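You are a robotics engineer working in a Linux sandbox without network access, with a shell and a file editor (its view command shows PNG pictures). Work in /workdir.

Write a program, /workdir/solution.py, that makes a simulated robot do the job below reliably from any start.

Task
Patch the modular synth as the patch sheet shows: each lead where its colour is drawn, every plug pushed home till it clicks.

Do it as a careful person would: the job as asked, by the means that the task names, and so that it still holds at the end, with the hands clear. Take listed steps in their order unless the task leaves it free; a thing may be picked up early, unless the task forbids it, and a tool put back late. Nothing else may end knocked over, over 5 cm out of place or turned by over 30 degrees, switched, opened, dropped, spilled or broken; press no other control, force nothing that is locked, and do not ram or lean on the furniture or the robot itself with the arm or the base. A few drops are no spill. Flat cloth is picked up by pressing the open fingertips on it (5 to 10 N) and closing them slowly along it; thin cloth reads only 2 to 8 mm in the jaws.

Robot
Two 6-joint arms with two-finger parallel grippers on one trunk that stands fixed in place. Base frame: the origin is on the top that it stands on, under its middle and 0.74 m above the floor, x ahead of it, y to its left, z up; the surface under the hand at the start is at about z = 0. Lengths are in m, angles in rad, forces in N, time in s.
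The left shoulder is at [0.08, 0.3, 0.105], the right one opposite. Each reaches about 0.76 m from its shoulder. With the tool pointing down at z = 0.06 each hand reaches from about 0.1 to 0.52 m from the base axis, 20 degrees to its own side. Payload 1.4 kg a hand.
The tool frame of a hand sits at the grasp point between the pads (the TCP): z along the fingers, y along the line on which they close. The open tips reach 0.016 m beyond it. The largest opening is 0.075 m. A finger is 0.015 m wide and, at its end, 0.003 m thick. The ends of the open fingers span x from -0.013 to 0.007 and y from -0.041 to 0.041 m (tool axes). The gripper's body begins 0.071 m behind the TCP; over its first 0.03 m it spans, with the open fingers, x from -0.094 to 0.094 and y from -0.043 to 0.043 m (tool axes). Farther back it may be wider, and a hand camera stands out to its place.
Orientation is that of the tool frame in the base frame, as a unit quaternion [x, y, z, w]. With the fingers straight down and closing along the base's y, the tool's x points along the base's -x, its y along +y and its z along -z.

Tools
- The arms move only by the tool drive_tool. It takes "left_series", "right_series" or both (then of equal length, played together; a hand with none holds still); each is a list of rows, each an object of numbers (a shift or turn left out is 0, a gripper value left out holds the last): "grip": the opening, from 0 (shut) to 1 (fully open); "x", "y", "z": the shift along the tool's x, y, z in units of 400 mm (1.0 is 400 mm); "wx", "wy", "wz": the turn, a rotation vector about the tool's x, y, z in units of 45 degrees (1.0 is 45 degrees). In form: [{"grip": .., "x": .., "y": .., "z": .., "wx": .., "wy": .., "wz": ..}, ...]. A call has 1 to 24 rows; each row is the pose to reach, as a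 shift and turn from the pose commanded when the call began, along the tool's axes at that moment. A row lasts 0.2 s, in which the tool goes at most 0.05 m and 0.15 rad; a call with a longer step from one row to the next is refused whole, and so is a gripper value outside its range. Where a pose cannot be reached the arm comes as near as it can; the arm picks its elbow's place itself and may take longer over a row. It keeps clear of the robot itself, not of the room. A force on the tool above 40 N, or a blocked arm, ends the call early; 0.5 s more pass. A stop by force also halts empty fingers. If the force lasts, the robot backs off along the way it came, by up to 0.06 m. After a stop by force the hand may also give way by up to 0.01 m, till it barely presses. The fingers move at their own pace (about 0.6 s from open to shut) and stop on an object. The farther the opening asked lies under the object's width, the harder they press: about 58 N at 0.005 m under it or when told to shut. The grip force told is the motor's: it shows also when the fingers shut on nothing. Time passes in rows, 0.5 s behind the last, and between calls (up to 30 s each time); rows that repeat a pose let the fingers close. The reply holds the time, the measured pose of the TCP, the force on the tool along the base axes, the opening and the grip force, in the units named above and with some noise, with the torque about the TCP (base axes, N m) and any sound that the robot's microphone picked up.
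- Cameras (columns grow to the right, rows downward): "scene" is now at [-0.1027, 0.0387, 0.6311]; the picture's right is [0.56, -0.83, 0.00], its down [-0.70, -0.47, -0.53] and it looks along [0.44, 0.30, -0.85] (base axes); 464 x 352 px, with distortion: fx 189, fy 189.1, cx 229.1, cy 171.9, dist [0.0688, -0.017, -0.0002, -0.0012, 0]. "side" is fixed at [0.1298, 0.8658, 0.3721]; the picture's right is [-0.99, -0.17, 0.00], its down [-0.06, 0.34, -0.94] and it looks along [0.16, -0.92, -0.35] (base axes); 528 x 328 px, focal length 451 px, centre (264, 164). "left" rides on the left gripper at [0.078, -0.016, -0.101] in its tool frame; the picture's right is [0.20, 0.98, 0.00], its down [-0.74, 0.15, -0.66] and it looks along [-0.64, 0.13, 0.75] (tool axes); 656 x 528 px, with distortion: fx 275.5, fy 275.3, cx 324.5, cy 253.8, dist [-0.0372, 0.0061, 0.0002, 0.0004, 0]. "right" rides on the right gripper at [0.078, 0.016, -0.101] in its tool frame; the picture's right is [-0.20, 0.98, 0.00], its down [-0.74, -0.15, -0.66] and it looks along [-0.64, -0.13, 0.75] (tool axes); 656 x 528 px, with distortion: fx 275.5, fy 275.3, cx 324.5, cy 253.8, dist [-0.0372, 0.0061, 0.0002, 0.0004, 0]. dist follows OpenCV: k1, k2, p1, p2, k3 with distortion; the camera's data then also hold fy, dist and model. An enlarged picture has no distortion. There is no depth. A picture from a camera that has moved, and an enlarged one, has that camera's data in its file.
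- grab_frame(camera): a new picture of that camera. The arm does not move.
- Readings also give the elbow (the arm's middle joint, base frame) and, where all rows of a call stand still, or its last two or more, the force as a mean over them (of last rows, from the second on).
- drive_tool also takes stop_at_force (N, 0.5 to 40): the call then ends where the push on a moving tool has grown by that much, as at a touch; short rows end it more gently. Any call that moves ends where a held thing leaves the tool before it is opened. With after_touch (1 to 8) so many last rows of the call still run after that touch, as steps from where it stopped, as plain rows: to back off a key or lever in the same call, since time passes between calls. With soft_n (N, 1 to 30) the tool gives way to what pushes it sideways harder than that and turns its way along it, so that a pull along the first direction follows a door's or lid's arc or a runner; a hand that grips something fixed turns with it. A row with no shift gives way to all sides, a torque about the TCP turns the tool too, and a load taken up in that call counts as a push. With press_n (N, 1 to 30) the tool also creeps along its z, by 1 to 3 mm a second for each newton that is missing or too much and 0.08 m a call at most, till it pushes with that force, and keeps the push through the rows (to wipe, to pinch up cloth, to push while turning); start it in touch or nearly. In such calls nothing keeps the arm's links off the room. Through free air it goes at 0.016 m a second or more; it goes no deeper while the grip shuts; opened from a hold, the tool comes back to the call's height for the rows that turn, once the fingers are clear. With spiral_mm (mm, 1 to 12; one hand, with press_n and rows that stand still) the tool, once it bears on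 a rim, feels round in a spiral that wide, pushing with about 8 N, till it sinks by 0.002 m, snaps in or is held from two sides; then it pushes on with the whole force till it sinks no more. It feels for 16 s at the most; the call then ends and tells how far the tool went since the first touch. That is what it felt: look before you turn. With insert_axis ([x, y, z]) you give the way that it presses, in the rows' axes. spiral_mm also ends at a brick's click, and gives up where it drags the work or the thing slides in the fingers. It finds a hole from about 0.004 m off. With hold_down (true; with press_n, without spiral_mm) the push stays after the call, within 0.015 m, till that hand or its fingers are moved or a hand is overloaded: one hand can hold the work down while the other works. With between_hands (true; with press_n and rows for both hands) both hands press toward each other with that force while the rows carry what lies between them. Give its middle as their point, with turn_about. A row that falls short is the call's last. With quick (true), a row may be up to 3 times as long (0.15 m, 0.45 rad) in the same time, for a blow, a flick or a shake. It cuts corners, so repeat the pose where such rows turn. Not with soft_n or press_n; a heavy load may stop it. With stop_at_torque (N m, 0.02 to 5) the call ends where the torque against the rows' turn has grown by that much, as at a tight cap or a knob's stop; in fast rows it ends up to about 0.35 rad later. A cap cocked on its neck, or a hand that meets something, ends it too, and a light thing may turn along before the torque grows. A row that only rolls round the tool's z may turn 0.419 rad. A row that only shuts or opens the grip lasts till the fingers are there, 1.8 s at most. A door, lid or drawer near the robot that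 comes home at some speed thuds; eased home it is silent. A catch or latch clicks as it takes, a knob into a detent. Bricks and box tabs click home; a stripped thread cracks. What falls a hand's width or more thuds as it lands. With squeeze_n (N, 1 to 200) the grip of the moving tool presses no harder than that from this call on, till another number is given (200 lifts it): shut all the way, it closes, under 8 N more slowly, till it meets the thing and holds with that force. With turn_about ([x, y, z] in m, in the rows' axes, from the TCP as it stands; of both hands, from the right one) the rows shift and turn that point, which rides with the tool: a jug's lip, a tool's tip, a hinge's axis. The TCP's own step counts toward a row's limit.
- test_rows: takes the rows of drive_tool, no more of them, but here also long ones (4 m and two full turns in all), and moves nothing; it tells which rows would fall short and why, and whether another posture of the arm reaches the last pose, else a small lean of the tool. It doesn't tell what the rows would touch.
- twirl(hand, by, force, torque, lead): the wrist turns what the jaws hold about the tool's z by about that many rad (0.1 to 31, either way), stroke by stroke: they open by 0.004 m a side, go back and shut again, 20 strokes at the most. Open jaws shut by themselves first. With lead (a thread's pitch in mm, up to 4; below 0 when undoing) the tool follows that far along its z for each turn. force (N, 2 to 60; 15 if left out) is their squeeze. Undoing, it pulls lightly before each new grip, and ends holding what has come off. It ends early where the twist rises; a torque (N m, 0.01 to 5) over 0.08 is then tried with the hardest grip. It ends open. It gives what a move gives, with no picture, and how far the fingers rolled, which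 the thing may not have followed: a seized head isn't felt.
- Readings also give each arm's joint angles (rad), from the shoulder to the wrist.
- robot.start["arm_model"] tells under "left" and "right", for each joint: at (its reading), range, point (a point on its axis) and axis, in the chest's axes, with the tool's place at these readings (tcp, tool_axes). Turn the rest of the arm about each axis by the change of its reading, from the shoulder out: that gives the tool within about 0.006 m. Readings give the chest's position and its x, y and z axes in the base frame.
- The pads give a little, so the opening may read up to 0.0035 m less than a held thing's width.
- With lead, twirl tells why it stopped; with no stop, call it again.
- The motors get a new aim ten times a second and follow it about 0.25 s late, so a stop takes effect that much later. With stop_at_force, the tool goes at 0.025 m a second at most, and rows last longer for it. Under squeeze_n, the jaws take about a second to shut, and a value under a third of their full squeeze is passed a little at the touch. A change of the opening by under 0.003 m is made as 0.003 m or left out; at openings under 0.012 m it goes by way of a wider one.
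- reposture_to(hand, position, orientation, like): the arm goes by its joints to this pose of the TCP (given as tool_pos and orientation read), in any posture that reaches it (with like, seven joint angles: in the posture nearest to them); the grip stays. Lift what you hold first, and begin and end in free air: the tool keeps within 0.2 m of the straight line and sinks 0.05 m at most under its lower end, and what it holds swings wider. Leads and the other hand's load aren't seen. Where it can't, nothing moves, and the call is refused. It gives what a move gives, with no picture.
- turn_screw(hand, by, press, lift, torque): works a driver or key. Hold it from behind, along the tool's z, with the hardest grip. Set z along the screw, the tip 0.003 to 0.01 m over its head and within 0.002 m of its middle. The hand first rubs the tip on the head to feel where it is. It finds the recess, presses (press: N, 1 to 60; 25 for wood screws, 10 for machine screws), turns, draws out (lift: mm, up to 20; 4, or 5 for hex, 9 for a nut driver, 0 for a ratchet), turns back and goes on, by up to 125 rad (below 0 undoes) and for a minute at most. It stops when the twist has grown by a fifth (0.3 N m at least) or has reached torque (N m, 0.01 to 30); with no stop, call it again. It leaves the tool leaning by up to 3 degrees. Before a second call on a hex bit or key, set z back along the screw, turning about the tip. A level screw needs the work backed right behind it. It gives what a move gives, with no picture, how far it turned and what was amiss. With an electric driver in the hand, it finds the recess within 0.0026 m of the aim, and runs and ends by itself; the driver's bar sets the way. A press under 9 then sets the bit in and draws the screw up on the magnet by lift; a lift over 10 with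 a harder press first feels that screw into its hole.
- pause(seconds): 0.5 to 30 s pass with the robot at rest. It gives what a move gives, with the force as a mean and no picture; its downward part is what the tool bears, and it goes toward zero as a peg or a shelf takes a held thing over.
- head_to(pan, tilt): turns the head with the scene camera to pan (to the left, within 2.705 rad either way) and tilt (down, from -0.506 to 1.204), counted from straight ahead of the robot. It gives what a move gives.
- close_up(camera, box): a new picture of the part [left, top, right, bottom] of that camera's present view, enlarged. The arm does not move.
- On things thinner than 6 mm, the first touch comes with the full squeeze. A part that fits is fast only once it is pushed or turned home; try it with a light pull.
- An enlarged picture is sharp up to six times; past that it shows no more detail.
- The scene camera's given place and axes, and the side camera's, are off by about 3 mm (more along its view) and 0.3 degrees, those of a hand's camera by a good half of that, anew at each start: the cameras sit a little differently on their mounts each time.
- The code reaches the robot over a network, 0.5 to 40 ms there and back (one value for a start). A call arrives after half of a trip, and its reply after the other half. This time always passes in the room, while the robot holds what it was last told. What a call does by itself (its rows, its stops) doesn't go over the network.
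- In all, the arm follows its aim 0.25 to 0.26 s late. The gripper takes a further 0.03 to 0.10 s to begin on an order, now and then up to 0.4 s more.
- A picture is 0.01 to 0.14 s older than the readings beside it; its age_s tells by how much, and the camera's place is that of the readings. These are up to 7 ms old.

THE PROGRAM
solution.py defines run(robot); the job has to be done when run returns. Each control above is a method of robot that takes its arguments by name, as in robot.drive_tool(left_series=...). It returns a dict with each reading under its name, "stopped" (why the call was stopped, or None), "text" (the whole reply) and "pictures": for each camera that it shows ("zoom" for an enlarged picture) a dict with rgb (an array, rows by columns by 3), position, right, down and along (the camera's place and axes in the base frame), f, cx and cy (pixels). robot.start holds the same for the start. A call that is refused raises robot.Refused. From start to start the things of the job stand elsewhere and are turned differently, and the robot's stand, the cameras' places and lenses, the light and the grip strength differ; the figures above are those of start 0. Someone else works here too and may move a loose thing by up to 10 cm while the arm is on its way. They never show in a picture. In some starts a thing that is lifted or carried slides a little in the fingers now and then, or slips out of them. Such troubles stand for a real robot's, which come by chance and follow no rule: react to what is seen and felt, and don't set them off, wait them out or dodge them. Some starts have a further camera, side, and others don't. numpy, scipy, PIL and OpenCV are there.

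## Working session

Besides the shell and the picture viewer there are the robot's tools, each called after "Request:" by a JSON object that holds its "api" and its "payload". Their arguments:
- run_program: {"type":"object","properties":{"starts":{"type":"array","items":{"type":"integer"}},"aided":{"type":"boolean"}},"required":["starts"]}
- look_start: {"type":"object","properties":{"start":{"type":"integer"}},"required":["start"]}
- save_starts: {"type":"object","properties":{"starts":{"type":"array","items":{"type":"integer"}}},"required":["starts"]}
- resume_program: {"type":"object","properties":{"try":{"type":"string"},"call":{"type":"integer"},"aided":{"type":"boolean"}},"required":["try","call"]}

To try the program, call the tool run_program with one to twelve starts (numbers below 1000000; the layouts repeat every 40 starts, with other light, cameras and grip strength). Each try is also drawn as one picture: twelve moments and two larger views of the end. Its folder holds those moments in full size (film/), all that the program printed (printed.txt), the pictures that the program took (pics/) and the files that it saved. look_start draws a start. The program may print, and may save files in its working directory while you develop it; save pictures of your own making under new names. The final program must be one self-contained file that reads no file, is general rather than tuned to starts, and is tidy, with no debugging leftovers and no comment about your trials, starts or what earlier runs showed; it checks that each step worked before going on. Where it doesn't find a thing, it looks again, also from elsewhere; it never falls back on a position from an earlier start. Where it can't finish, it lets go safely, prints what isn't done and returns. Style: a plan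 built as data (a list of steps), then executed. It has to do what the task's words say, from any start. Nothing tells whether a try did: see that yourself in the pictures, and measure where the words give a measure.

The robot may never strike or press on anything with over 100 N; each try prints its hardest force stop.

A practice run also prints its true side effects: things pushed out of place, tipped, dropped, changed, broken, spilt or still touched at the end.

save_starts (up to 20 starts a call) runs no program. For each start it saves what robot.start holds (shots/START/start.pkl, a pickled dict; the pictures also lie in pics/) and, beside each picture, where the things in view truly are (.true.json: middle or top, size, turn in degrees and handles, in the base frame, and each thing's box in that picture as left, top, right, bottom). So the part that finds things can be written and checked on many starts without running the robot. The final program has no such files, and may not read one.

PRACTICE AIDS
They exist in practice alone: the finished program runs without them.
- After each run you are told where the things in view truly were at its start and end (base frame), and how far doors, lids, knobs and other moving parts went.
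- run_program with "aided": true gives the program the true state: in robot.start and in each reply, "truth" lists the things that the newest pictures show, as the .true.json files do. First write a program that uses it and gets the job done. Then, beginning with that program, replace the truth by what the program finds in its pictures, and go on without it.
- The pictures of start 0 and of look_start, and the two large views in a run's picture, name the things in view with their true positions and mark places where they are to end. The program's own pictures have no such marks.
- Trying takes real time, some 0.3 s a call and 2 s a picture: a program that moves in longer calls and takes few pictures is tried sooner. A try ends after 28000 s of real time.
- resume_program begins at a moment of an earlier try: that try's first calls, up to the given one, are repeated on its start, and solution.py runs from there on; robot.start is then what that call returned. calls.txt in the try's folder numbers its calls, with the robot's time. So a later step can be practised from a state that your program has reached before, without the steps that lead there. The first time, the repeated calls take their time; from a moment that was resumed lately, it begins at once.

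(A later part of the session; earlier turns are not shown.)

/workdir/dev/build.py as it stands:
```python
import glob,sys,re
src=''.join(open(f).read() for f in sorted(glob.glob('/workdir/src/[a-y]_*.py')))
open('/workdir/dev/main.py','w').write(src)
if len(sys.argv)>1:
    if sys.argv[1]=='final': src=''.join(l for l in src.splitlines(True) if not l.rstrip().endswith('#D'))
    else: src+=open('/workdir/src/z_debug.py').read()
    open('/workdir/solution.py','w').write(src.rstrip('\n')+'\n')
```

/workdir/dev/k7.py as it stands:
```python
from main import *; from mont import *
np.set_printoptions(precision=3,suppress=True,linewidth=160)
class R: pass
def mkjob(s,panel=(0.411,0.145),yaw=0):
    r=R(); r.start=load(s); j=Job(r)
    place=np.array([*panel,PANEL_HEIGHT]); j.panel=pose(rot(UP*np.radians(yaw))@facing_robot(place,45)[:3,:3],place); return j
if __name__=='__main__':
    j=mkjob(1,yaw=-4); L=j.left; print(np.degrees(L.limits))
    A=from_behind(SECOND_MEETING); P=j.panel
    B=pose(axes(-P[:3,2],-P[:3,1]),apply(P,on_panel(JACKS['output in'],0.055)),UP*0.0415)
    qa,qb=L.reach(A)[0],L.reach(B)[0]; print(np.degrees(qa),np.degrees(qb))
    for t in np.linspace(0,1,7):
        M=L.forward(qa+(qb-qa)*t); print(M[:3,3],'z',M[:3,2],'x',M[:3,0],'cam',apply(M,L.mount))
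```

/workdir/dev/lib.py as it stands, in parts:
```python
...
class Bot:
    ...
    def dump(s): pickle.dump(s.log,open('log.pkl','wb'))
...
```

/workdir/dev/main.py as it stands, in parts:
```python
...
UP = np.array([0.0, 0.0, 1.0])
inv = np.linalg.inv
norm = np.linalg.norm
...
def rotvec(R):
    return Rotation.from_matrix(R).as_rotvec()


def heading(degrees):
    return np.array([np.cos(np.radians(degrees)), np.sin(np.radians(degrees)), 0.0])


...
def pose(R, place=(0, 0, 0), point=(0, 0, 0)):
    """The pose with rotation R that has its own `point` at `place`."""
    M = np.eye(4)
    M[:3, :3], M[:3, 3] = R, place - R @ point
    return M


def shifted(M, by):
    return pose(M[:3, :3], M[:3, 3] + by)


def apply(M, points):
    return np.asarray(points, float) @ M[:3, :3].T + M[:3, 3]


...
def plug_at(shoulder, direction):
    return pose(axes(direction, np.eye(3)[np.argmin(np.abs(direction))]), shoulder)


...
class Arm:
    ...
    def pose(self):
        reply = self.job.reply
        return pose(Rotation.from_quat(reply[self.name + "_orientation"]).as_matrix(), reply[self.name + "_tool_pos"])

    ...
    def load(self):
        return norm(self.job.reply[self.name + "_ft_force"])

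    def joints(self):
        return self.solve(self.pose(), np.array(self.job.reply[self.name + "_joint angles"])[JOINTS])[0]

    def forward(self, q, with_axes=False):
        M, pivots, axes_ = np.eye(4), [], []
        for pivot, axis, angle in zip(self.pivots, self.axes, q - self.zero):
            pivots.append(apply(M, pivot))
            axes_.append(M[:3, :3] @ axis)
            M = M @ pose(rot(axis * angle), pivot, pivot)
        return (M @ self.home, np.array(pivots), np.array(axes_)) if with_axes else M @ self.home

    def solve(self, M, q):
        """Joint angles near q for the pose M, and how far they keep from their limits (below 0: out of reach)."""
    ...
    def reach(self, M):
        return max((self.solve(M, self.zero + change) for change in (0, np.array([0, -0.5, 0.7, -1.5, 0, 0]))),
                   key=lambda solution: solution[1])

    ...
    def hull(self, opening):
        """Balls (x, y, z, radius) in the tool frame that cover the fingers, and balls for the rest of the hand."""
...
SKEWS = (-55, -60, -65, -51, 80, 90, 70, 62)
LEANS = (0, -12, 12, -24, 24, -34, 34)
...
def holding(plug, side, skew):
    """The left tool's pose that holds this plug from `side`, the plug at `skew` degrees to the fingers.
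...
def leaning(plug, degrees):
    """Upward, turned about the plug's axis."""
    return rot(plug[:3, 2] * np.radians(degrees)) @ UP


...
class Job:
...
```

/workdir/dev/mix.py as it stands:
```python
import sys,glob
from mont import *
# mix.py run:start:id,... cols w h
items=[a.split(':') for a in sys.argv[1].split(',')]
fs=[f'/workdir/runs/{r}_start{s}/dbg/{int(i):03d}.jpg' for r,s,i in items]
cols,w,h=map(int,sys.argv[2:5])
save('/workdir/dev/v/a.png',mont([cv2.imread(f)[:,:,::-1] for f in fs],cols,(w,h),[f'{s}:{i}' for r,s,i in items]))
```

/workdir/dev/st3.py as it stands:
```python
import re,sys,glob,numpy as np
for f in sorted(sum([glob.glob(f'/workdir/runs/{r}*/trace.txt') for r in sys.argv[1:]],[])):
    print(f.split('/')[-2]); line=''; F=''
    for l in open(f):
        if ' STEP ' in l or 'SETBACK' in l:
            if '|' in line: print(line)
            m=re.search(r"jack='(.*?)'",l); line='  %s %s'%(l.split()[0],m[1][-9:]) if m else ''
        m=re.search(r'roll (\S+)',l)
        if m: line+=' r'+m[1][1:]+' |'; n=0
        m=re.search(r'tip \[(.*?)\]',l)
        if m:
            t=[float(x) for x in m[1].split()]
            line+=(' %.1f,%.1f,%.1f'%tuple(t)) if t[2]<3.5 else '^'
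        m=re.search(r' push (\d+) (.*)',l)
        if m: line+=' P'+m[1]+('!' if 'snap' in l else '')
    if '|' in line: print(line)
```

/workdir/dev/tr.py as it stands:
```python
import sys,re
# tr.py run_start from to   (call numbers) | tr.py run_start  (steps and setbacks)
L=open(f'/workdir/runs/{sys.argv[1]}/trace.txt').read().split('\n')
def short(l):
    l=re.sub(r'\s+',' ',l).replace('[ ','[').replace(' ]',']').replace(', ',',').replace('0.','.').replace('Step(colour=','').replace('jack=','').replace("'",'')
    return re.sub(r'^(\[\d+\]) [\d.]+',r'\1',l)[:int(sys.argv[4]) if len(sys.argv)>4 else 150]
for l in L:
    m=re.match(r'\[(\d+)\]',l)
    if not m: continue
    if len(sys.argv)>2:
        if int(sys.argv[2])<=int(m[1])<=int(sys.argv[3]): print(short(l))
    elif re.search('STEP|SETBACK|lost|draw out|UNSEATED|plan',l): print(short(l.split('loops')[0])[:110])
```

```bash
cd /workdir; ls runs/027_start1 | head; ls runs/027_start1/pics | wc -l; ls runs/*.png runs/027_start1/*.png 2>/dev/null; cd dev; for s in 1 2 4 5; do echo == $s; python3 tr.py 027_start$s; done; python3 st3.py 027; du -sh /workdir/runs; df -h /workdir | tail -1
```

```text
calls.txt
dbg
film
film.png
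pics
printed.txt
solution.py
trace.txt
486
runs/027_start1/film.png
== 1
[10] plan [oscillator pulse,filter in,filter out,filter cutoff,wobbler sine,output in,sequencer pitch,oscillat
[10] STEP red,oscillator pulse,
[78] STEP red,filter in,
[161] STEP green,filter out,
[245] STEP blue,filter cutoff,
[269] draw out [.19 .15 .006]
[342] STEP blue,wobbler sine,
[424] STEP green,output in,
[516] STEP yellow,sequencer pitch,
[591] SETBACK yellow sequencer pitch something holds the left hand back
[611] STEP yellow,sequencer pitch,
[621] SETBACK yellow sequencer pitch the left hands opening reads .0 mm: it has no proper hold
[632] STEP yellow,sequencer pitch,
[645] draw out [.265 .285 .006]
[709] <145> lost
[709] SETBACK yellow sequencer pitch the left hands camera doesnt make out the panel
[733] STEP yellow,oscillator pitch,
[761] draw out [.19 .23 .006]
[808] SETBACK yellow oscillator pitch a pose is out of the left arms reach
[855] STEP yellow,oscillator pitch,
[902] SETBACK yellow oscillator pitch something holds the left hand back
[950] STEP yellow,oscillator pitch,
[961] SETBACK yellow oscillator pitch the left hands opening reads .0 mm: it has no proper hold
[985] STEP yellow,sequencer pitch,
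[996] SETBACK yellow sequencer pitch the left hands opening reads 4.0 mm: it has no proper hold
[1018] STEP yellow,sequencer pitch,
[1074] <195> lost
[1074] SETBACK yellow sequencer pitch the left hands camera doesnt make out the panel
[1097] STEP yellow,oscillator pitch,
[1133] SETBACK yellow oscillator pitch the right hands camera doesnt show the yellow plug where it should be
[1161] STEP yellow,oscillator pitch,
[1170] SETBACK yellow oscillator pitch the left hands camera doesnt show the yellow plug where it should be
== 2
[10] plan [oscillator pulse,filter in,filter out,output in,filter cutoff,wobbler sine,sequencer pitch,oscillat
[10] STEP red,oscillator pulse,
[82] STEP red,filter in,
[161] STEP green,filter out,
[184] draw out [.19 .19 .006]
[191] SETBACK green filter out something holds the left hand back
[210] STEP green,filter out,
[221] SETBACK green filter out the left hands opening reads .0 mm: it has no proper hold
[234] STEP green,filter out,
[247] draw out [.19 .175 .006]
[252] SETBACK green filter out something holds the left hand back
[273] STEP green,output in,
[285] draw out [.19 .065 .006]
[290] SETBACK green output in something holds the left hand back
[314] STEP green,output in,
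[326] draw out [.19 .055 .006]
[402] STEP blue,filter cutoff,
[432] draw out [.19 .1 .006]
[513] STEP blue,wobbler sine,
[593] STEP yellow,sequencer pitch,
[673] <126> lost
[673] SETBACK yellow sequencer pitch the left hands camera doesnt make out the panel
[698] STEP yellow,sequencer pitch,
[754] <139> lost
[754] SETBACK yellow sequencer pitch the left hands camera doesnt make out the panel
[778] STEP yellow,sequencer pitch,
[791] draw out [.265 .285 .006]
[858] <156> lost
[858] SETBACK yellow sequencer pitch the left hands camera doesnt make out the panel
[886] STEP yellow,oscillator pitch,
[899] draw out [.19 .235 .006]
[928] SETBACK yellow oscillator pitch a pose is out of the left arms reach
[956] STEP yellow,oscillator pitch,
[970] draw out [.19 .235 .006]
[1060] STEP green,filter out,
[1137] STEP yellow,sequencer pitch,
[1218] <219> lost
[1218] SETBACK yellow sequencer pitch the left hands camera doesnt make out the panel
[1237] STEP yellow,sequencer pitch,
[1250] SETBACK yellow sequencer pitch the left hands camera doesnt show the yellow plug where it should be
== 4
[10] plan [filter out,filter cutoff,wobbler sine,output in,sequencer pitch,oscillator pitch,oscillator pulse,f
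[10] STEP green,filter out,
[78] STEP blue,filter cutoff,
[180] STEP blue,wobbler sine,
[202] SETBACK blue wobbler sine the left hands opening reads 1.2 mm: it has no proper hold
[217] STEP blue,wobbler sine,
[235] SETBACK blue wobbler sine no blue plug lies where it can be picked up
[250] STEP blue,wobbler sine,
[268] SETBACK blue wobbler sine no blue plug lies where it can be picked up
[284] STEP green,output in,
[356] <077> lost
[356] SETBACK green output in the left hands camera doesnt make out the panel
[381] STEP green,output in,
[454] STEP yellow,sequencer pitch,
[565] <124> lost
[565] SETBACK yellow sequencer pitch the left hands camera doesnt make out the panel
[596] STEP yellow,sequencer pitch,
[657] <138> lost
[657] SETBACK yellow sequencer pitch the left hands camera doesnt make out the panel
[692] STEP yellow,sequencer pitch,
[704] draw out [.225 .27 .006]
[774] <158> lost
[774] SETBACK yellow sequencer pitch the left hands camera doesnt make out the panel
[805] STEP yellow,oscillator pitch,
[878] STEP red,oscillator pulse,
[972] STEP red,filter in,
[1132] SETBACK red filter in the plug didnt click
[1153] STEP red,filter in,
[1240] STEP blue,wobbler sine,
[1258] SETBACK blue wobbler sine no blue plug lies where it can be picked up
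[1273] STEP blue,wobbler sine,
[1291] SETBACK blue wobbler sine no blue plug lies where it can be picked up
[1306] STEP yellow,sequencer pitch,
[1318] SETBACK yellow sequencer pitch a pose is out of the left arms reach
[1335] STEP yellow,sequencer pitch,
[1350] SETBACK yellow sequencer pitch the left hands camera doesnt show the yellow plug where it should be
== 5
[10] plan [filter out,filter cutoff,wobbler sine,oscillator pulse,filter in,output in,sequencer pitch,oscillat
[10] STEP green,filter out,
[23] draw out [.19 .17 .006]
[95] STEP blue,filter cutoff,
[180] STEP blue,wobbler sine,
[272] STEP red,oscillator pulse,
[356] STEP red,filter in,
[443] STEP green,output in,
[534] STEP yellow,sequencer pitch,
[609] <124> lost
[609] SETBACK yellow sequencer pitch the left hands camera doesnt make out the panel
[633] STEP yellow,sequencer pitch,
[643] SETBACK yellow sequencer pitch the left hands opening reads .0 mm: it has no proper hold
[655] STEP yellow,sequencer pitch,
[703] SETBACK yellow sequencer pitch a pose is out of the left arms reach
[755] STEP yellow,oscillator pitch,
[768] SETBACK yellow oscillator pitch the left hands opening reads .0 mm: it has no proper hold
[790] STEP yellow,oscillator pitch,
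[800] SETBACK yellow oscillator pitch something holds the left hand back
[813] STEP yellow,oscillator pitch,
[820] SETBACK yellow oscillator pitch the left hands camera doesnt show the yellow plug where it should be
[839] STEP yellow,sequencer pitch,
[849] SETBACK yellow sequencer pitch something holds the left hand back
[861] STEP yellow,sequencer pitch,
[870] SETBACK yellow sequencer pitch the left hands camera doesnt show the yellow plug where it should be
[884] STEP yellow,oscillator pitch,
[896] SETBACK yellow oscillator pitch something holds the left hand back
[908] STEP yellow,oscillator pitch,
[917] SETBACK yellow oscillator pitch the left hands camera doesnt show the yellow plug where it should be
027_start1
  [10] tor pulse r50 |^^^ -0.7,0.5,-4.4 P22! 0.2,0.2,-14.3
  [78] filter in r30 |^^^ -1.2,-3.9,0.1^ -1.3,-2.7,0.3^ -0.1,0.4,-4.2 P22! -0.0,-0.4,-14.0
  [161] ilter out r20 |^^^ -0.1,1.2,-4.8 P22! -0.1,0.8,-15.7
  [245] er cutoff r50 |^^^ -0.1,0.3,-4.1 P22! 0.5,0.2,-14.2
  [342] bler sine r50 |^^^ -0.2,0.4,-3.8 P22! 0.4,-0.2,-14.6
  [424] output in r50 |^^^ -0.0,-2.3,-0.4^ -0.1,0.3,-2.5 P22! 0.2,-0.0,-14.1
  [516] cer pitch r50 |
  [632] cer pitch r50 |
  [1018] cer pitch r50 |^
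027_start2
  [10] tor pulse r50 |^^^^ -0.1,0.3,-3.3 P22! 0.8,-0.0,-13.3
  [82] filter in r30 |^^^^ -0.6,0.8,-4.1 P22! -0.1,0.1,-14.1
  [314] output in r40 |^^^ -1.2,0.9,-2.7 P22! -0.4,-0.4,-14.2
  [402] er cutoff r50 |^^^^ -1.1,0.9,-2.3 P22! -0.1,-0.4,-12.5
  [513] bler sine r50 |^^^ -0.1,0.3,-2.9 P22! 1.1,-0.2,-13.8
  [593] cer pitch r50 |^^
  [698] cer pitch r50 |
  [778] cer pitch r50 |^^
  [956] tor pitch r50 |^^^ -0.2,0.6,-5.1 P22! 1.1,-0.4,-12.8
  [1060] ilter out r40 |^^^ 0.5,3.8,1.3^ 0.9,0.5,-3.8 P22! 0.7,-0.4,-13.6
  [1137] cer pitch r50 |^
027_start4
  [10] ilter out r50 |^^^ -0.4,0.2,-3.9 P22! 0.0,-0.2,-13.9
  [78] er cutoff r50 |^^^ -1.4,-2.5,1.4^^^ 3.5,-0.0,0.6^ -0.8,-2.1,-0.0^^ -0.3,0.3,-3.6 P22! 0.3,-0.2,-14.2
  [284] output in r50 |^^^ -0.4,-1.0,-2.5 P22
  [381] output in r50 |^^^ -0.1,0.5,-2.6 P22! 0.9,0.0,-13.3
  [454] cer pitch r50 |^^^^ 1.1,-1.2,-1.3 P22 1.3,-1.4,-1.8^ 0.8,-3.0,-0.3^^ 0.6,-4.8,-0.1^ -1.0,-4.3,-0.0^ -0.2,-3.1,0.1^^
  [596] cer pitch r50 |^
  [692] cer pitch r50 |^^^^ -0.6,0.4,-4.9 P22!
  [805] tor pitch r50 |^^^ -0.5,0.1,-5.1 P22! -0.1,0.2,-15.1
  [878] tor pulse r30 |^^^^^ 1.7,-2.6,-0.3^ -0.4,0.1,-2.8 P22! 0.3,-0.6,-14.1
  [972] filter in r30 |^^^ 0.1,-4.1,1.1^ 2.1,1.0,0.3^ 1.5,-1.2,0.1^ 1.6,-0.8,-0.1 P22 18.6,-33.7,-26.8^ -3.4,-0.6,-7.7 P22 -3.2,-3.3,-28.4 P34 -3.0,-3.7,-28.2 P40 -2.5,-3.9,-28.0^ -1.9,-0.5,-6.4 P22 -1.4,-3.3,-28.5 P34 -1.0,-4.0,-28.4 P40 -1.1,-4.6,-27.8^^ 0.3,3.2,-5.4 P22 3.4,3.1,-26.4 P34 3.7,3.1,-26.8 P40 3.8,2.8,-26.5^ -2.6,0.5,-5.9 P22 -1.1,-0.5,-25.3 P34 -0.6,-1.0,-25.5 P40 -0.6,-1.2,-25.4^ -2.2,3.9,-5.1^ -2.8,4.2,-7.5 P22 -1.8,1.8,-25.3 P34 -0.9,1.3,-25.6 P40 -0.7,1.3,-25.7
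  [1153] filter in r30 |^^^ -1.5,3.4,0.1^ -0.1,0.2,-6.2 P22! 0.0,0.0,-14.2
027_start5
  [10] ilter out r50 |^^^ -0.7,0.7,-5.3 P22! -1.2,1.1,-15.4
  [95] er cutoff r50 |^^^ 0.1,-3.5,0.3^ -0.7,0.8,-3.9 P22! 0.2,0.5,-14.1
  [180] bler sine r50 |^^^ 0.1,3.0,-1.8^ -0.5,0.6,-4.1 P22! 0.4,0.5,-14.6
  [272] tor pulse r50 |^^^ -0.6,0.8,-4.1 P22! 0.0,0.5,-14.4
  [356] filter in r30 |^^^^ -0.6,-0.1,-3.3 P22! -0.4,-0.6,-13.6
  [443] output in r50 |^^^^ 1.6,0.7,-0.8 P22 1.7,0.6,-0.7^ -1.2,1.0,-4.0 P22! -1.0,0.7,-14.3
  [534] cer pitch r50 |
1.5G	/workdir/runs
/dev/vda        252G  3.1G   79G   4% /
```

View /workdir/runs/027_start1/film.png

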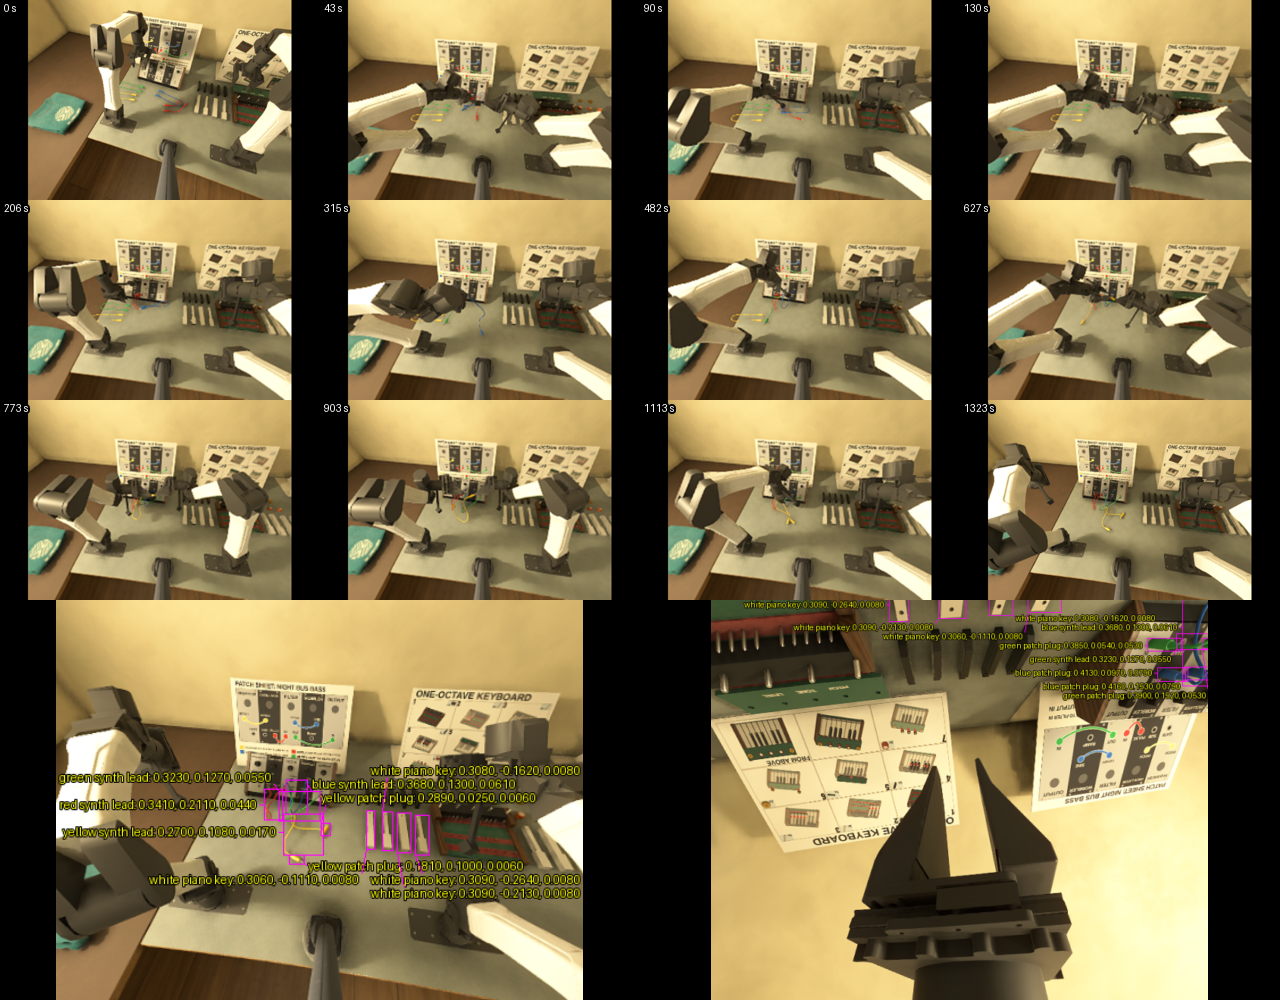

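```bash
cd /workdir/dev; python3 mix.py 027:1:145,027:2:126,027:4:124,027:5:124 2 560 450; ls ../runs/027_start2/pics | head -30; cat ../runs/027_start2/calls.txt | head -20
```

```text
000_left.json
000_left.png
000_right.json
000_right.png
000_scene.json
000_scene.png
000_side.json
000_side.png
007_scene.json
007_scene.png
008_zoom.json
008_zoom.png
009_zoom.json
009_zoom.png
010_zoom.json
010_zoom.png
011_zoom.json
011_zoom.png
012_zoom.json
012_zoom.png
013_zoom.json
013_zoom.png
014_zoom.json
014_zoom.png
020_zoom.json
020_zoom.png
022_zoom.json
022_zoom.png
040_zoom.json
040_zoom.png
1 1.4 s drive_tool
2 2.3 s drive_tool
3 5.3 s drive_tool
4 8.4 s drive_tool
5 9.6 s head_to
6 9.7 s grab_frame
7 9.7 s close_up
8 10.2 s close_up
9 10.2 s close_up
10 10.4 s close_up
11 13.4 s close_up
12 13.8 s close_up
13 13.8 s close_up
14 15.9 s drive_tool
15 21.3 s drive_tool
16 22.4 s drive_tool
17 22.5 s close_up
18 23.9 s drive_tool
19 23.9 s close_up
20 25.3 s drive_tool
```

View /workdir/dev/v/a.png

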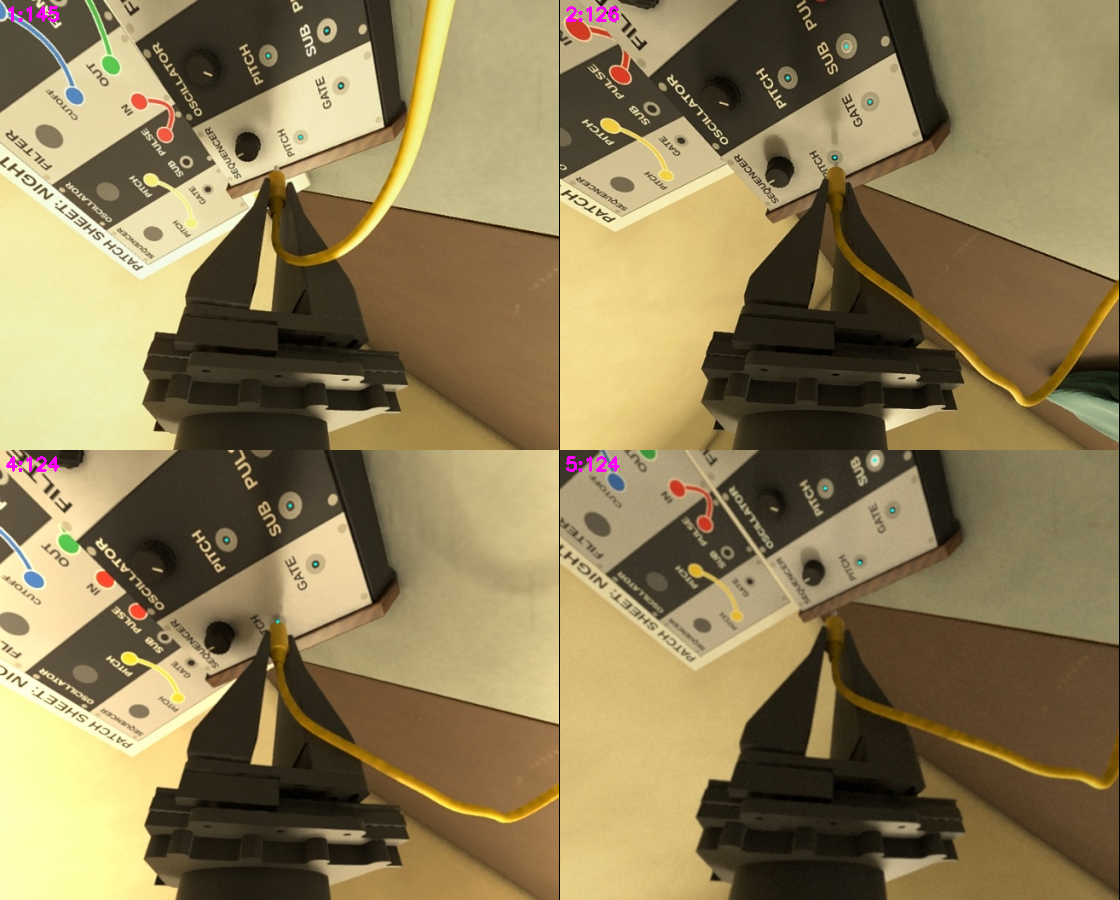

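```bash
cd /workdir/runs; grep -h -B1 -A1 -E "meet|can't take|joint [0-9]" 027*/trace.txt | grep -E "meet|can't take|joint [0-9]" | cut -c1-330 | head -30; cd ../dev; python3 - <<'E'
from k7 import *
j=mkjob(1); L=j.left
print(L.pivots, L.axes, np.degrees(L.zero), L.home, sep='\n')
E
```

```text
[618] 688.2     left [0.207 0.256 0.048] err [-2.9, 0.3, 10.3] F [-0.7, -0.9, 0.7] w 0.0221 left hand out of reach, approached as far as the arm can: row 3 (row 3: the arm would meet the robot's body; short by 0.008 m and 0.0 rad)
[620] 689.3     left [0.211 0.254 0.042] err [-0.4, -2.3, 25.2] F [-0.6, -0.4, 0.7] w 0.0221 left hand out of reach, approached as far as the arm can: row 2 (row 2: the arm would meet the robot's body; short by 0.004 m and 0.0 rad)
[774] 865.5     left [0.194 0.189 0.368] err [26.0, 18.0, 4.6] F [-0.8, 0.1, 1.8] w 0.0103 left hand out of reach, approached as far as the arm can: row 1 (row 1: the arm can't take that pose from this posture; short by 0.012 m and 0.087 rad)
[995] 1105.1     left [0.2   0.056 0.031] err [3.0, -8.6, 6.8] F [0.2, 0.0, 0.5] w 0.022 left hand out of reach, approached as far as the arm can: row 4 (row 4: joint 6 at its end (1 is at the shoulder); short by 0.005 m and 0.017 rad)
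[909] 1042.5     left [0.174 0.172 0.336] err [22.4, -18.4, -27.2] F [0.1, -0.2, -0.3] w 0.0102 left hand out of reach, approached as far as the arm can: row 1 (row 1: the arm can't take that pose from this posture; short by 0.018 m and 0.105 rad)
[1227] 1392.2     left [0.227 0.252 0.101] err [38.1, 12.0, -6.6] F [-0.1, -2.1, -0.3] w 0.0099 left hand out of reach, approached as far as the arm can: row 1 (row 1: the arm would meet the robot's body; short by 0.004 m and 0.087 rad)
[1228] 1393.9     left [0.226 0.265 0.082] err [36.9, 24.4, 34.4] F [1.2, 0.1, 0.5] w 0.0099 left hand out of reach, approached as far as the arm can: row 6 (row 6: the arm would meet the robot's body; short by 0.007 m and 0.14 rad)
[1231] 1398.8     left [0.187 0.29  0.141] err [-21.5, 20.9, -1.5] F [-1.4, -0.4, -2.2] w 0.0261 left hand out of reach, approached as far as the arm can: row 2 (row 2: joint 4 at its end (1 is at the shoulder); short by 0.024 m and 0.035 rad)
[1237] 1403.3     left [0.183 0.303 0.141] err [-117.1, -146.6, -59.0] F [1.5, -0.3, -0.6] w 0.0261 left hand out of reach, approached as far as the arm can: row 1 (row 1: joint 4 at its end (1 is at the shoulder); short by 0.023 m and 0.105 rad)
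[1243] 1408.7     left [0.202 0.291 0.15 ] err [-98.4, -159.4, -49.7] F [-1.0, -0.2, -0.7] w 0.0261 left hand out of reach, approached as far as the arm can: row 1 (row 1: joint 4 at its end (1 is at the shoulder); short by 0.017 m and 0.07 rad)
[1259] 1424.3     left [0.182 0.317 0.143] err [-117.9, -133.4, -56.6] F [1.8, -0.2, -1.5] w 0.0261 left hand out of reach, approached as far as the arm can: row 1 (row 1: joint 4 at its end (1 is at the shoulder); short by 0.01 m and 0.087 rad)
[1266] 1431.5     left [0.175 0.304 0.142] err [-125.0, -145.6, -57.8] F [-0.5, 0.2, -0.4] w 0.0261 left hand out of reach, approached as far as the arm can: row 1 (row 1: joint 4 at its end (1 is at the shoulder); short by 0.006 m and 0.052 rad)
[640] 717.4     left [0.173 0.237 0.067] err [10.6, -4.5, 26.0] F [1.5, 0.1, 0.7] w 0.0224 left hand out of reach, approached as far as the arm can: row 2 (row 2: the arm would meet the robot's body; short by 0.014 m and 0.035 rad)
[642] 718.4     left [0.176 0.236 0.068] err [12.9, -6.0, 46.6] F [1.6, -0.6, 0.5] w 0.0224 left hand out of reach, approached as far as the arm can: row 2 (row 2: the arm would meet the robot's body; short by 0.005 m and 0.0 rad)
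[647] 723.2     left [0.202 0.232 0.169] err [26.1, -4.7, 36.7] F [-1.6, -0.7, -2.2] w 0.026 left hand out of reach, approached as far as the arm can: row 2 (row 2: joint 4 at its end (1 is at the shoulder); short by 0.019 m and 0.035 rad)
[798] 888.3     left [0.167 0.205 0.07 ] err [6.3, -9.9, 30.3] F [3.1, -2.7, 6.9] w 0.022 left hand out of reach, approached as far as the arm can: row 1 (row 1: the arm would meet the robot's body; short by 0.005 m and 0.017 rad)
[804] 893.4     left [0.23  0.19  0.198] err [34.3, -8.7, 20.9] F [-1.9, -0.6, -1.6] w 0.026 left hand out of reach, approached as far as the arm can: row 2 (row 2: joint 4 at its end (1 is at the shoulder); short by 0.011 m and 0.017 rad)
[847] 941.7     left [0.163 0.214 0.062] err [2.5, -0.8, 20.2] F [5.3, -2.5, 5.5] w 0.022 left hand out of reach, approached as far as the arm can: row 1 (row 1: the arm would meet the robot's body; short by 0.009 m and 0.017 rad)
[853] 946.2     left [0.216 0.199 0.165] err [27.0, -1.9, 7.9] F [-1.7, 1.4, -1.5] w 0.026 left hand out of reach, approached as far as the arm can: row 2 (row 2: joint 4 at its end (1 is at the shoulder); short by 0.011 m and 0.0 rad)
[894] 994.7     left [0.163 0.211 0.062] err [2.4, -2.5, 21.3] F [5.7, -4.1, 7.7] w 0.022 left hand out of reach, approached as far as the arm can: row 2 (row 2: the arm would meet the robot's body; short by 0.009 m and 0.035 rad)
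[900] 999.4     left [0.226 0.199 0.175] err [32.1, -2.0, 12.9] F [-1.2, -0.3, -1.2] w 0.026 left hand out of reach, approached as far as the arm can: row 2 (row 2: joint 4 at its end (1 is at the shoulder); short by 0.006 m and 0.0 rad)
[[0.06  0.3   0.064]
 [0.08  0.3   0.105]
 [0.191 0.299 0.344]
 [0.443 0.296 0.357]
 [0.483 0.295 0.283]
 [0.443 0.295 0.247]]
[[ 0.     0.    -1.   ]
 [ 0.011  1.     0.   ]
 [ 0.011  1.     0.   ]
 [ 0.011  1.     0.   ]
 [ 1.    -0.011  0.001]
 [-0.001  0.018  1.   ]]
[ 0.66 24.91 76.05 78.99 88.98  0.99]
[[-1.    -0.006  0.001  0.399]
 [-0.006  1.    -0.018  0.292]
 [-0.    -0.018 -1.     0.116]
 [ 0.     0.     0.     1.   ]]
```

```bash
cd /workdir/dev; python3 build.py; cat main.py > ../solution.py; cat >> ../solution.py <<'E'


def run(robot):
    import pickle
    job = Job(robot); L = job.left
    rng = np.random.default_rng(0); out = []
    first = L.joints(); now = L.pose()
    while len(out) < 700:
        place = [rng.uniform(0.1, 0.27), rng.uniform(0.0, 0.5), rng.choice([0.006, 0.006, 0.06])]
        plug = plug_at(place, heading(rng.uniform(0, 360)))
        skew, lean = rng.choice(SKEWS), rng.choice(LEANS)
        M = holding(plug, leaning(plug, lean), skew)
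        q, margin = L.reach(M)
        if margin < 0.05: continue
        up = L.solve(shifted(M, UP * 0.12), q)[0]
        path = [first + (up - first) * t for t in np.linspace(0, 1, 13)[1:]] + [up + (q - up) * t for t in np.linspace(0, 1, 4)[1:]]
        steps = [inv(now) @ L.forward(p) for p in path]
        rows = [dict(zip(("x", "y", "z", "wx", "wy", "wz"), np.r_[S[:3, 3] / 0.4, rotvec(S[:3, :3]) / (np.pi / 4)].tolist())) for S in steps]
        try:
            r = robot.test_rows(left_series=rows)
        except robot.Refused as e:
            out.append((q, M, 'REFUSED ' + str(e))); continue
        if len(out) < 2: print({k: v for k, v in r.items()})
        out.append((q, M, r["text"]))
    pickle.dump(out, open("probe.pkl", "wb"))
E
```

```text
(no output)
```

Request:
{"api": "run_program", "payload": {"starts": [0]}}

```text
start 0: the program ran to its end; ended at 8 s after 700 calls; force stops 0; side effects: none; picture: runs/028_start0/film.png
truly, at the start (base frame, m): yellow synth lead middle [0.24, 0.356, 0.004]; yellow patch plug middle [0.201, 0.257, 0.006], turned -11.0 degrees; yellow patch plug middle [0.237, 0.252, 0.006], turned -9.0 degrees; red synth lead middle [0.263, -0.039, 0.009]; red patch plug middle [0.219, 0.056, 0.006], turned -7.0 degrees; red patch plug middle [0.256, 0.067, 0.006], turned -173.0 degrees; blue synth lead middle [0.252, 0.047, 0.003]; blue patch plug middle [0.249, 0.153, 0.006], turned 6.0 degrees; blue patch plug middle [0.287, 0.147, 0.006], turned 69.0 degrees; green synth lead middle [0.288, 0.379, 0.003]; green patch plug middle [0.287, 0.274, 0.006], turned -172.0 degrees; green patch plug middle [0.325, 0.279, 0.006], turned 15.0 degrees; sequencer knob middle [0.446, 0.255, 0.103],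 turned to 141.3 degrees (shut 0.0, open 270.0); oscillator knob middle [0.448, 0.199, 0.103], turned to 0.0 degrees (shut 0.0, open 270.0); black piano key middle [0.448, -0.27, 0.014], turned -89.0 degrees; black piano key middle [0.443, -0.229, 0.014], turned -90.0 degrees
truly, at the end (base frame, m): yellow synth lead middle [0.24, 0.356, 0.004]; yellow patch plug middle [0.201, 0.257, 0.006], turned -11.0 degrees; yellow patch plug middle [0.237, 0.252, 0.006], turned -9.0 degrees; red synth lead middle [0.263, -0.039, 0.009]; red patch plug middle [0.219, 0.056, 0.006], turned -7.0 degrees; red patch plug middle [0.256, 0.067, 0.006], turned -173.0 degrees; blue synth lead middle [0.252, 0.047, 0.003]; blue patch plug middle [0.249, 0.153, 0.006], turned 6.0 degrees; blue patch plug middle [0.287, 0.147, 0.006], turned 69.0 degrees; green synth lead middle [0.288, 0.379, 0.003]; green patch plug middle [0.287, 0.274, 0.006], turned -172.0 degrees; green patch plug middle [0.325, 0.279, 0.006], turned 15.0 degrees; sequencer knob middle [0.446, 0.255, 0.103], turned to 141.3 degrees (shut 0.0, open 270.0); oscillator knob middle [0.448, 0.199, 0.103], turned to 0.0 degrees (shut 0.0, open 270.0); black piano key middle [0.448, -0.27, 0.014], turned -89.0 degrees; black piano key middle [0.443, -0.229, 0.014], turned -90.0 degrees
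truly, parts that move: sequencer knob turns from 0 (shut) to 270 (open) degrees: 141.3 at the start, 141.3 to 141.3 on the way, 141.3 at the end; oscillator knob turns from 0 (shut) to 270 (open) degrees: 0 at the start, 0 to 0 on the way, 0 at the end
{'stopped': None, 'text': 'every row is in reach', 'every row is in reach': '', 'pictures': {}}
{'stopped': None, 'text': 'left hand would fall short: row 4, 5, 6, 7, 8, 9, 10, 11, 12, 13, 14 (row 4: joint 4 at its end (1 is at the shoulder); short by 0.003 m and 0.017 rad; another posture of the arm reaches the last pose)', 'left hand would fall short': 'row 4, 5, 6, 7, 8, 9, 10, 11, 12, 13, 14 (row 4: joint 4 at its end (1 is at the shoulder); short by 0.003 m and 0.017 rad; another posture of the arm reaches the last pose)', 'pictures': {}}
```

```bash
cd /workdir/dev; cat > p1.py <<'E'
from k7 import *
import pickle,re,collections
out=pickle.load(open('/workdir/runs/028_start0/probe.pkl','rb'))
j=mkjob(0); L=j.left
c=collections.Counter(); data=[]
for q,M,t in out:
    m=re.search(r'short: row ([\d, ]+) \(row \d+: (.*?);',t)
    if 'every row' in t: k='ok'
    elif m: k=m[2][:22]+(' last' if '15' in m[1].split(', ') else ' way')
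    else: k=t[:60]
    c[k]+=1; data.append((q,M,k))
for k,v in c.most_common(): print(v,k)
pickle.dump(data,open('probe2.pkl','wb'))
for q,M,t in out:
    if 'body' in t: print(t[:400]); break
E
python3 p1.py
```

```text
245 ok
238 joint 4 at its end (1  way
116 joint 4 at its end (1  last
94 the arm would meet the last
7 joint 6 at its end (1  last
left hand would fall short: row 15 (row 15: the arm would meet the robot's body; short by 0.042 m and 0.0 rad; no clear posture reaches the last pose from here; it does with the tool turned by [-0.506, 0.14, 0.0] rad about the base axes)
```

```bash
cd /workdir/dev; cat > p2.py <<'E'
from k7 import *
import pickle
import matplotlib; matplotlib.use('Agg'); import matplotlib.pyplot as plt
data=pickle.load(open('probe2.pkl','rb'))
j=mkjob(0); L=j.left
def seg(p,a,b):
    t=np.clip((p-a)@(b-a)/((b-a)@(b-a)),0,1); return norm(p-a-t[:,None]*(b-a),axis=1)
X=[]
for q,M,k in data:
    if not (k=='ok' or k.endswith('way') or 'meet' in k): continue
    f,b=L.hull(0.075); balls=np.vstack([f,b]); P=apply(M,balls[:,:3]); r=balls[:,3]
    _,piv,_=L.forward(q,True)
    d1=(seg(P,np.array([0.06,0.3,0]),np.array([0.06,0.3,0.1]))-r).min()
    d2=(seg(P,piv[1],piv[2])-r).min()
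    d3=(norm(P[:,:2]-[-0.0,0],axis=1)-r).min()
    d4=norm(piv[3:,:2]-[0.06,0.3],axis=1).min()
    X.append((d1,d2,d3,d4,'meet' in k,*M[:3,3],np.degrees(q[2])))
X=np.array(X); bad=X[:,4]>0
fig,ax=plt.subplots(2,2,figsize=(11,9))
for a,(i,k) in zip(ax.flat,((0,1),(0,2),(6,5),(0,8))):
    a.scatter(X[~bad,i],X[~bad,k],s=8,c='g'); a.scatter(X[bad,i],X[bad,k],s=8,c='r'); a.grid(); a.set_title(str((i,k)))
plt.tight_layout(); plt.savefig('v/a.png',dpi=85)
E
python3 p2.py
```

```text
Traceback (most recent call last):
  File "/workdir/dev/p2.py", line 3, in <module>
    import matplotlib; matplotlib.use('Agg'); import matplotlib.pyplot as plt
    ^^^^^^^^^^^^^^^^^
ModuleNotFoundError: No module named 'matplotlib'
```

View /workdir/dev/v/a.png

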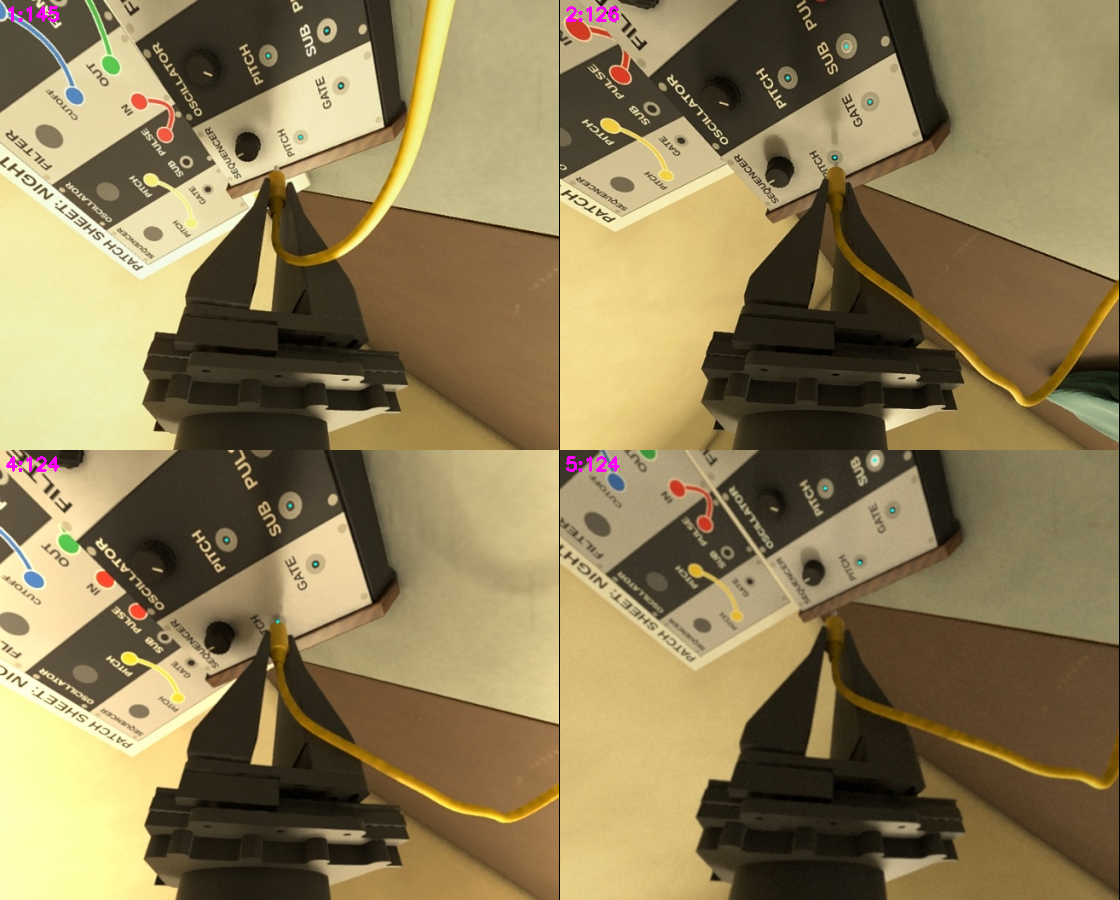

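```bash
cd /workdir/dev; cat > p2.py <<'E'
from k7 import *
import pickle
data=pickle.load(open('probe2.pkl','rb'))
j=mkjob(0); L=j.left
def seg(p,a,b):
    t=np.clip((p-a)@(b-a)/((b-a)@(b-a)),0,1); return norm(p-a-t[:,None]*(b-a),axis=1)
X=[]
for q,M,k in data:
    if not (k=='ok' or k.endswith('way') or 'meet' in k): continue
    f,b=L.hull(0.075); balls=np.vstack([f,b]); P=apply(M,balls[:,:3]); r=balls[:,3]
    _,piv,_=L.forward(q,True)
    d1=(seg(P,np.array([0.06,0.3,0]),np.array([0.06,0.3,0.1]))-r).min()
    d2=(seg(P,piv[1],piv[2])-r).min()
    d3=(norm(P[:,:2]-[-0.0,0],axis=1)-r).min()
    X.append((d1,d2,d3,'meet' in k,*M[:3,3],np.degrees(q[2])))
X=np.array(X); bad=X[:,3]>0
e=np.arange(0,0.17,0.01)
print(e)
for i in range(3):
    print(i,'bad',np.histogram(X[bad,i],e)[0]); print(i,'ok ',np.histogram(X[~bad,i],e)[0])
print(X[bad&(X[:,0]>0.075)].round(3))
E
python3 p2.py
```

```text
[0.   0.01 0.02 0.03 0.04 0.05 0.06 0.07 0.08 0.09 0.1  0.11 0.12 0.13 0.14 0.15 0.16]
0 bad [ 3  4  9 14 17 12  8  7  4  2  1  0  0  0  0  1]
0 ok  [ 0  0  0  0  3  8 17 18 27 43 39 33 29 34 41 32]
1 bad [ 8 13 17 14  9  9  5  4  1  2  0  0  0  2  1  2]
1 ok  [ 0  0  1  7 15 22 26 40 28 49 42 35 40 43 27 26]
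2 bad [0 3 2 2 0 0 0 0 1 2 1 3 2 0 3 3]
2 ok  [ 0  2  2  2  1  6  8 10 13 13 12 16 13 12 15 11]
[[  0.079   0.061   0.356   1.      0.167   0.423   0.017 157.72 ]
 [  0.077   0.062   0.129   1.      0.151   0.135   0.016 169.378]
 [  0.161   0.134  -0.      1.      0.105   0.055   0.015 129.933]
 [  0.084   0.068   0.16    1.      0.191   0.172   0.017 158.178]
 [  0.085   0.066   0.129   1.      0.148   0.186   0.016 150.172]
 [  0.106   0.098   0.112   1.      0.202   0.184   0.016 138.631]
 [  0.161   0.141   0.03    1.      0.134   0.026   0.016 153.178]
 [  0.075   0.057   0.093   1.      0.17    0.155   0.014 141.966]
 [  0.185   0.156   0.039   1.      0.113   0.01    0.018 113.964]
 [  0.213   0.155   0.014   1.      0.158   0.017   0.015 105.327]
 [  0.199   0.18    0.023   1.      0.167   0.031   0.016 141.031]
 [  0.157   0.138   0.017   1.      0.14    0.034   0.016 130.854]
 [  0.183   0.17    0.018   1.      0.08    0.049   0.017 130.023]
 [  0.095   0.075   0.193   1.      0.224   0.183   0.017 156.26 ]
 [  0.211   0.188   0.024   1.      0.168   0.015   0.016 142.122]
 [  0.089   0.084   0.373   1.      0.214   0.379   0.017 148.9  ]
 [  0.096   0.093   0.402   1.      0.116   0.455   0.016 147.665]
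 [  0.076   0.071   0.326   1.      0.225   0.304   0.015 154.079]
 [  0.086   0.078   0.143   1.      0.172   0.092   0.016 156.704]]
```

```bash
cd /workdir/dev; cat > p3.py <<'E'
from k7 import *
import pickle
data=pickle.load(open('probe2.pkl','rb'))
j=mkjob(0); L=j.left
def seg(p,a,b):
    t=np.clip((p-a)@(b-a)/((b-a)@(b-a)),0,1); return norm(p-a-t[:,None]*(b-a),axis=1)
pts=np.array([(0,0,0),(0,0,-.04),(0,0,-.085),(0,0,-.13),(0,0,-.165),(.08,-.016,-.1),(.06,0,-.085),(-.06,0,-.085),(-.05,0,-.04),(.05,0,-.04)])
X=[];Y=[]
for q,M,k in data:
    if not (k=='ok' or k.endswith('way') or 'meet' in k): continue
    _,piv,_=L.forward(q,True); P=np.vstack([apply(M,pts),piv[3:5]])
    X.append(np.r_[seg(P,np.array([0.06,0.3,0]),np.array([0.06,0.3,0.1])),seg(P,piv[1],piv[2]),norm(P[:,:2],axis=1),norm(P-piv[1],axis=1)]); Y.append('meet' in k)
X=np.array(X);Y=np.array(Y)
r=X[~Y].min(0); cover=(X[Y]<r)
n=len(pts)+2
left=np.ones(Y.sum(),bool)
while left.any():
    c=cover[left].sum(0); i=c.argmax()
    if c[i]==0: break
    print(['base','upper','mast','shoulder'][i//n], pts[i%n] if i%n<len(pts) else 'piv%d'%(i%n-len(pts)+3), r[i].round(3), c[i]); left&=~cover[:,i]
print('left',left.sum())
E
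python3 p3.py
```

```text
base [ 0.08  -0.016 -0.1  ] 0.074 34
base [-0.06   0.    -0.085] 0.121 18
base [ 0.     0.    -0.085] 0.1 4
mast [-0.05  0.   -0.04] 0.099 3
base [ 0.     0.    -0.165] 0.089 2
mast [0. 0. 0.] 0.111 1
shoulder [ 0.08  -0.016 -0.1  ] 0.06 1
left 31
```

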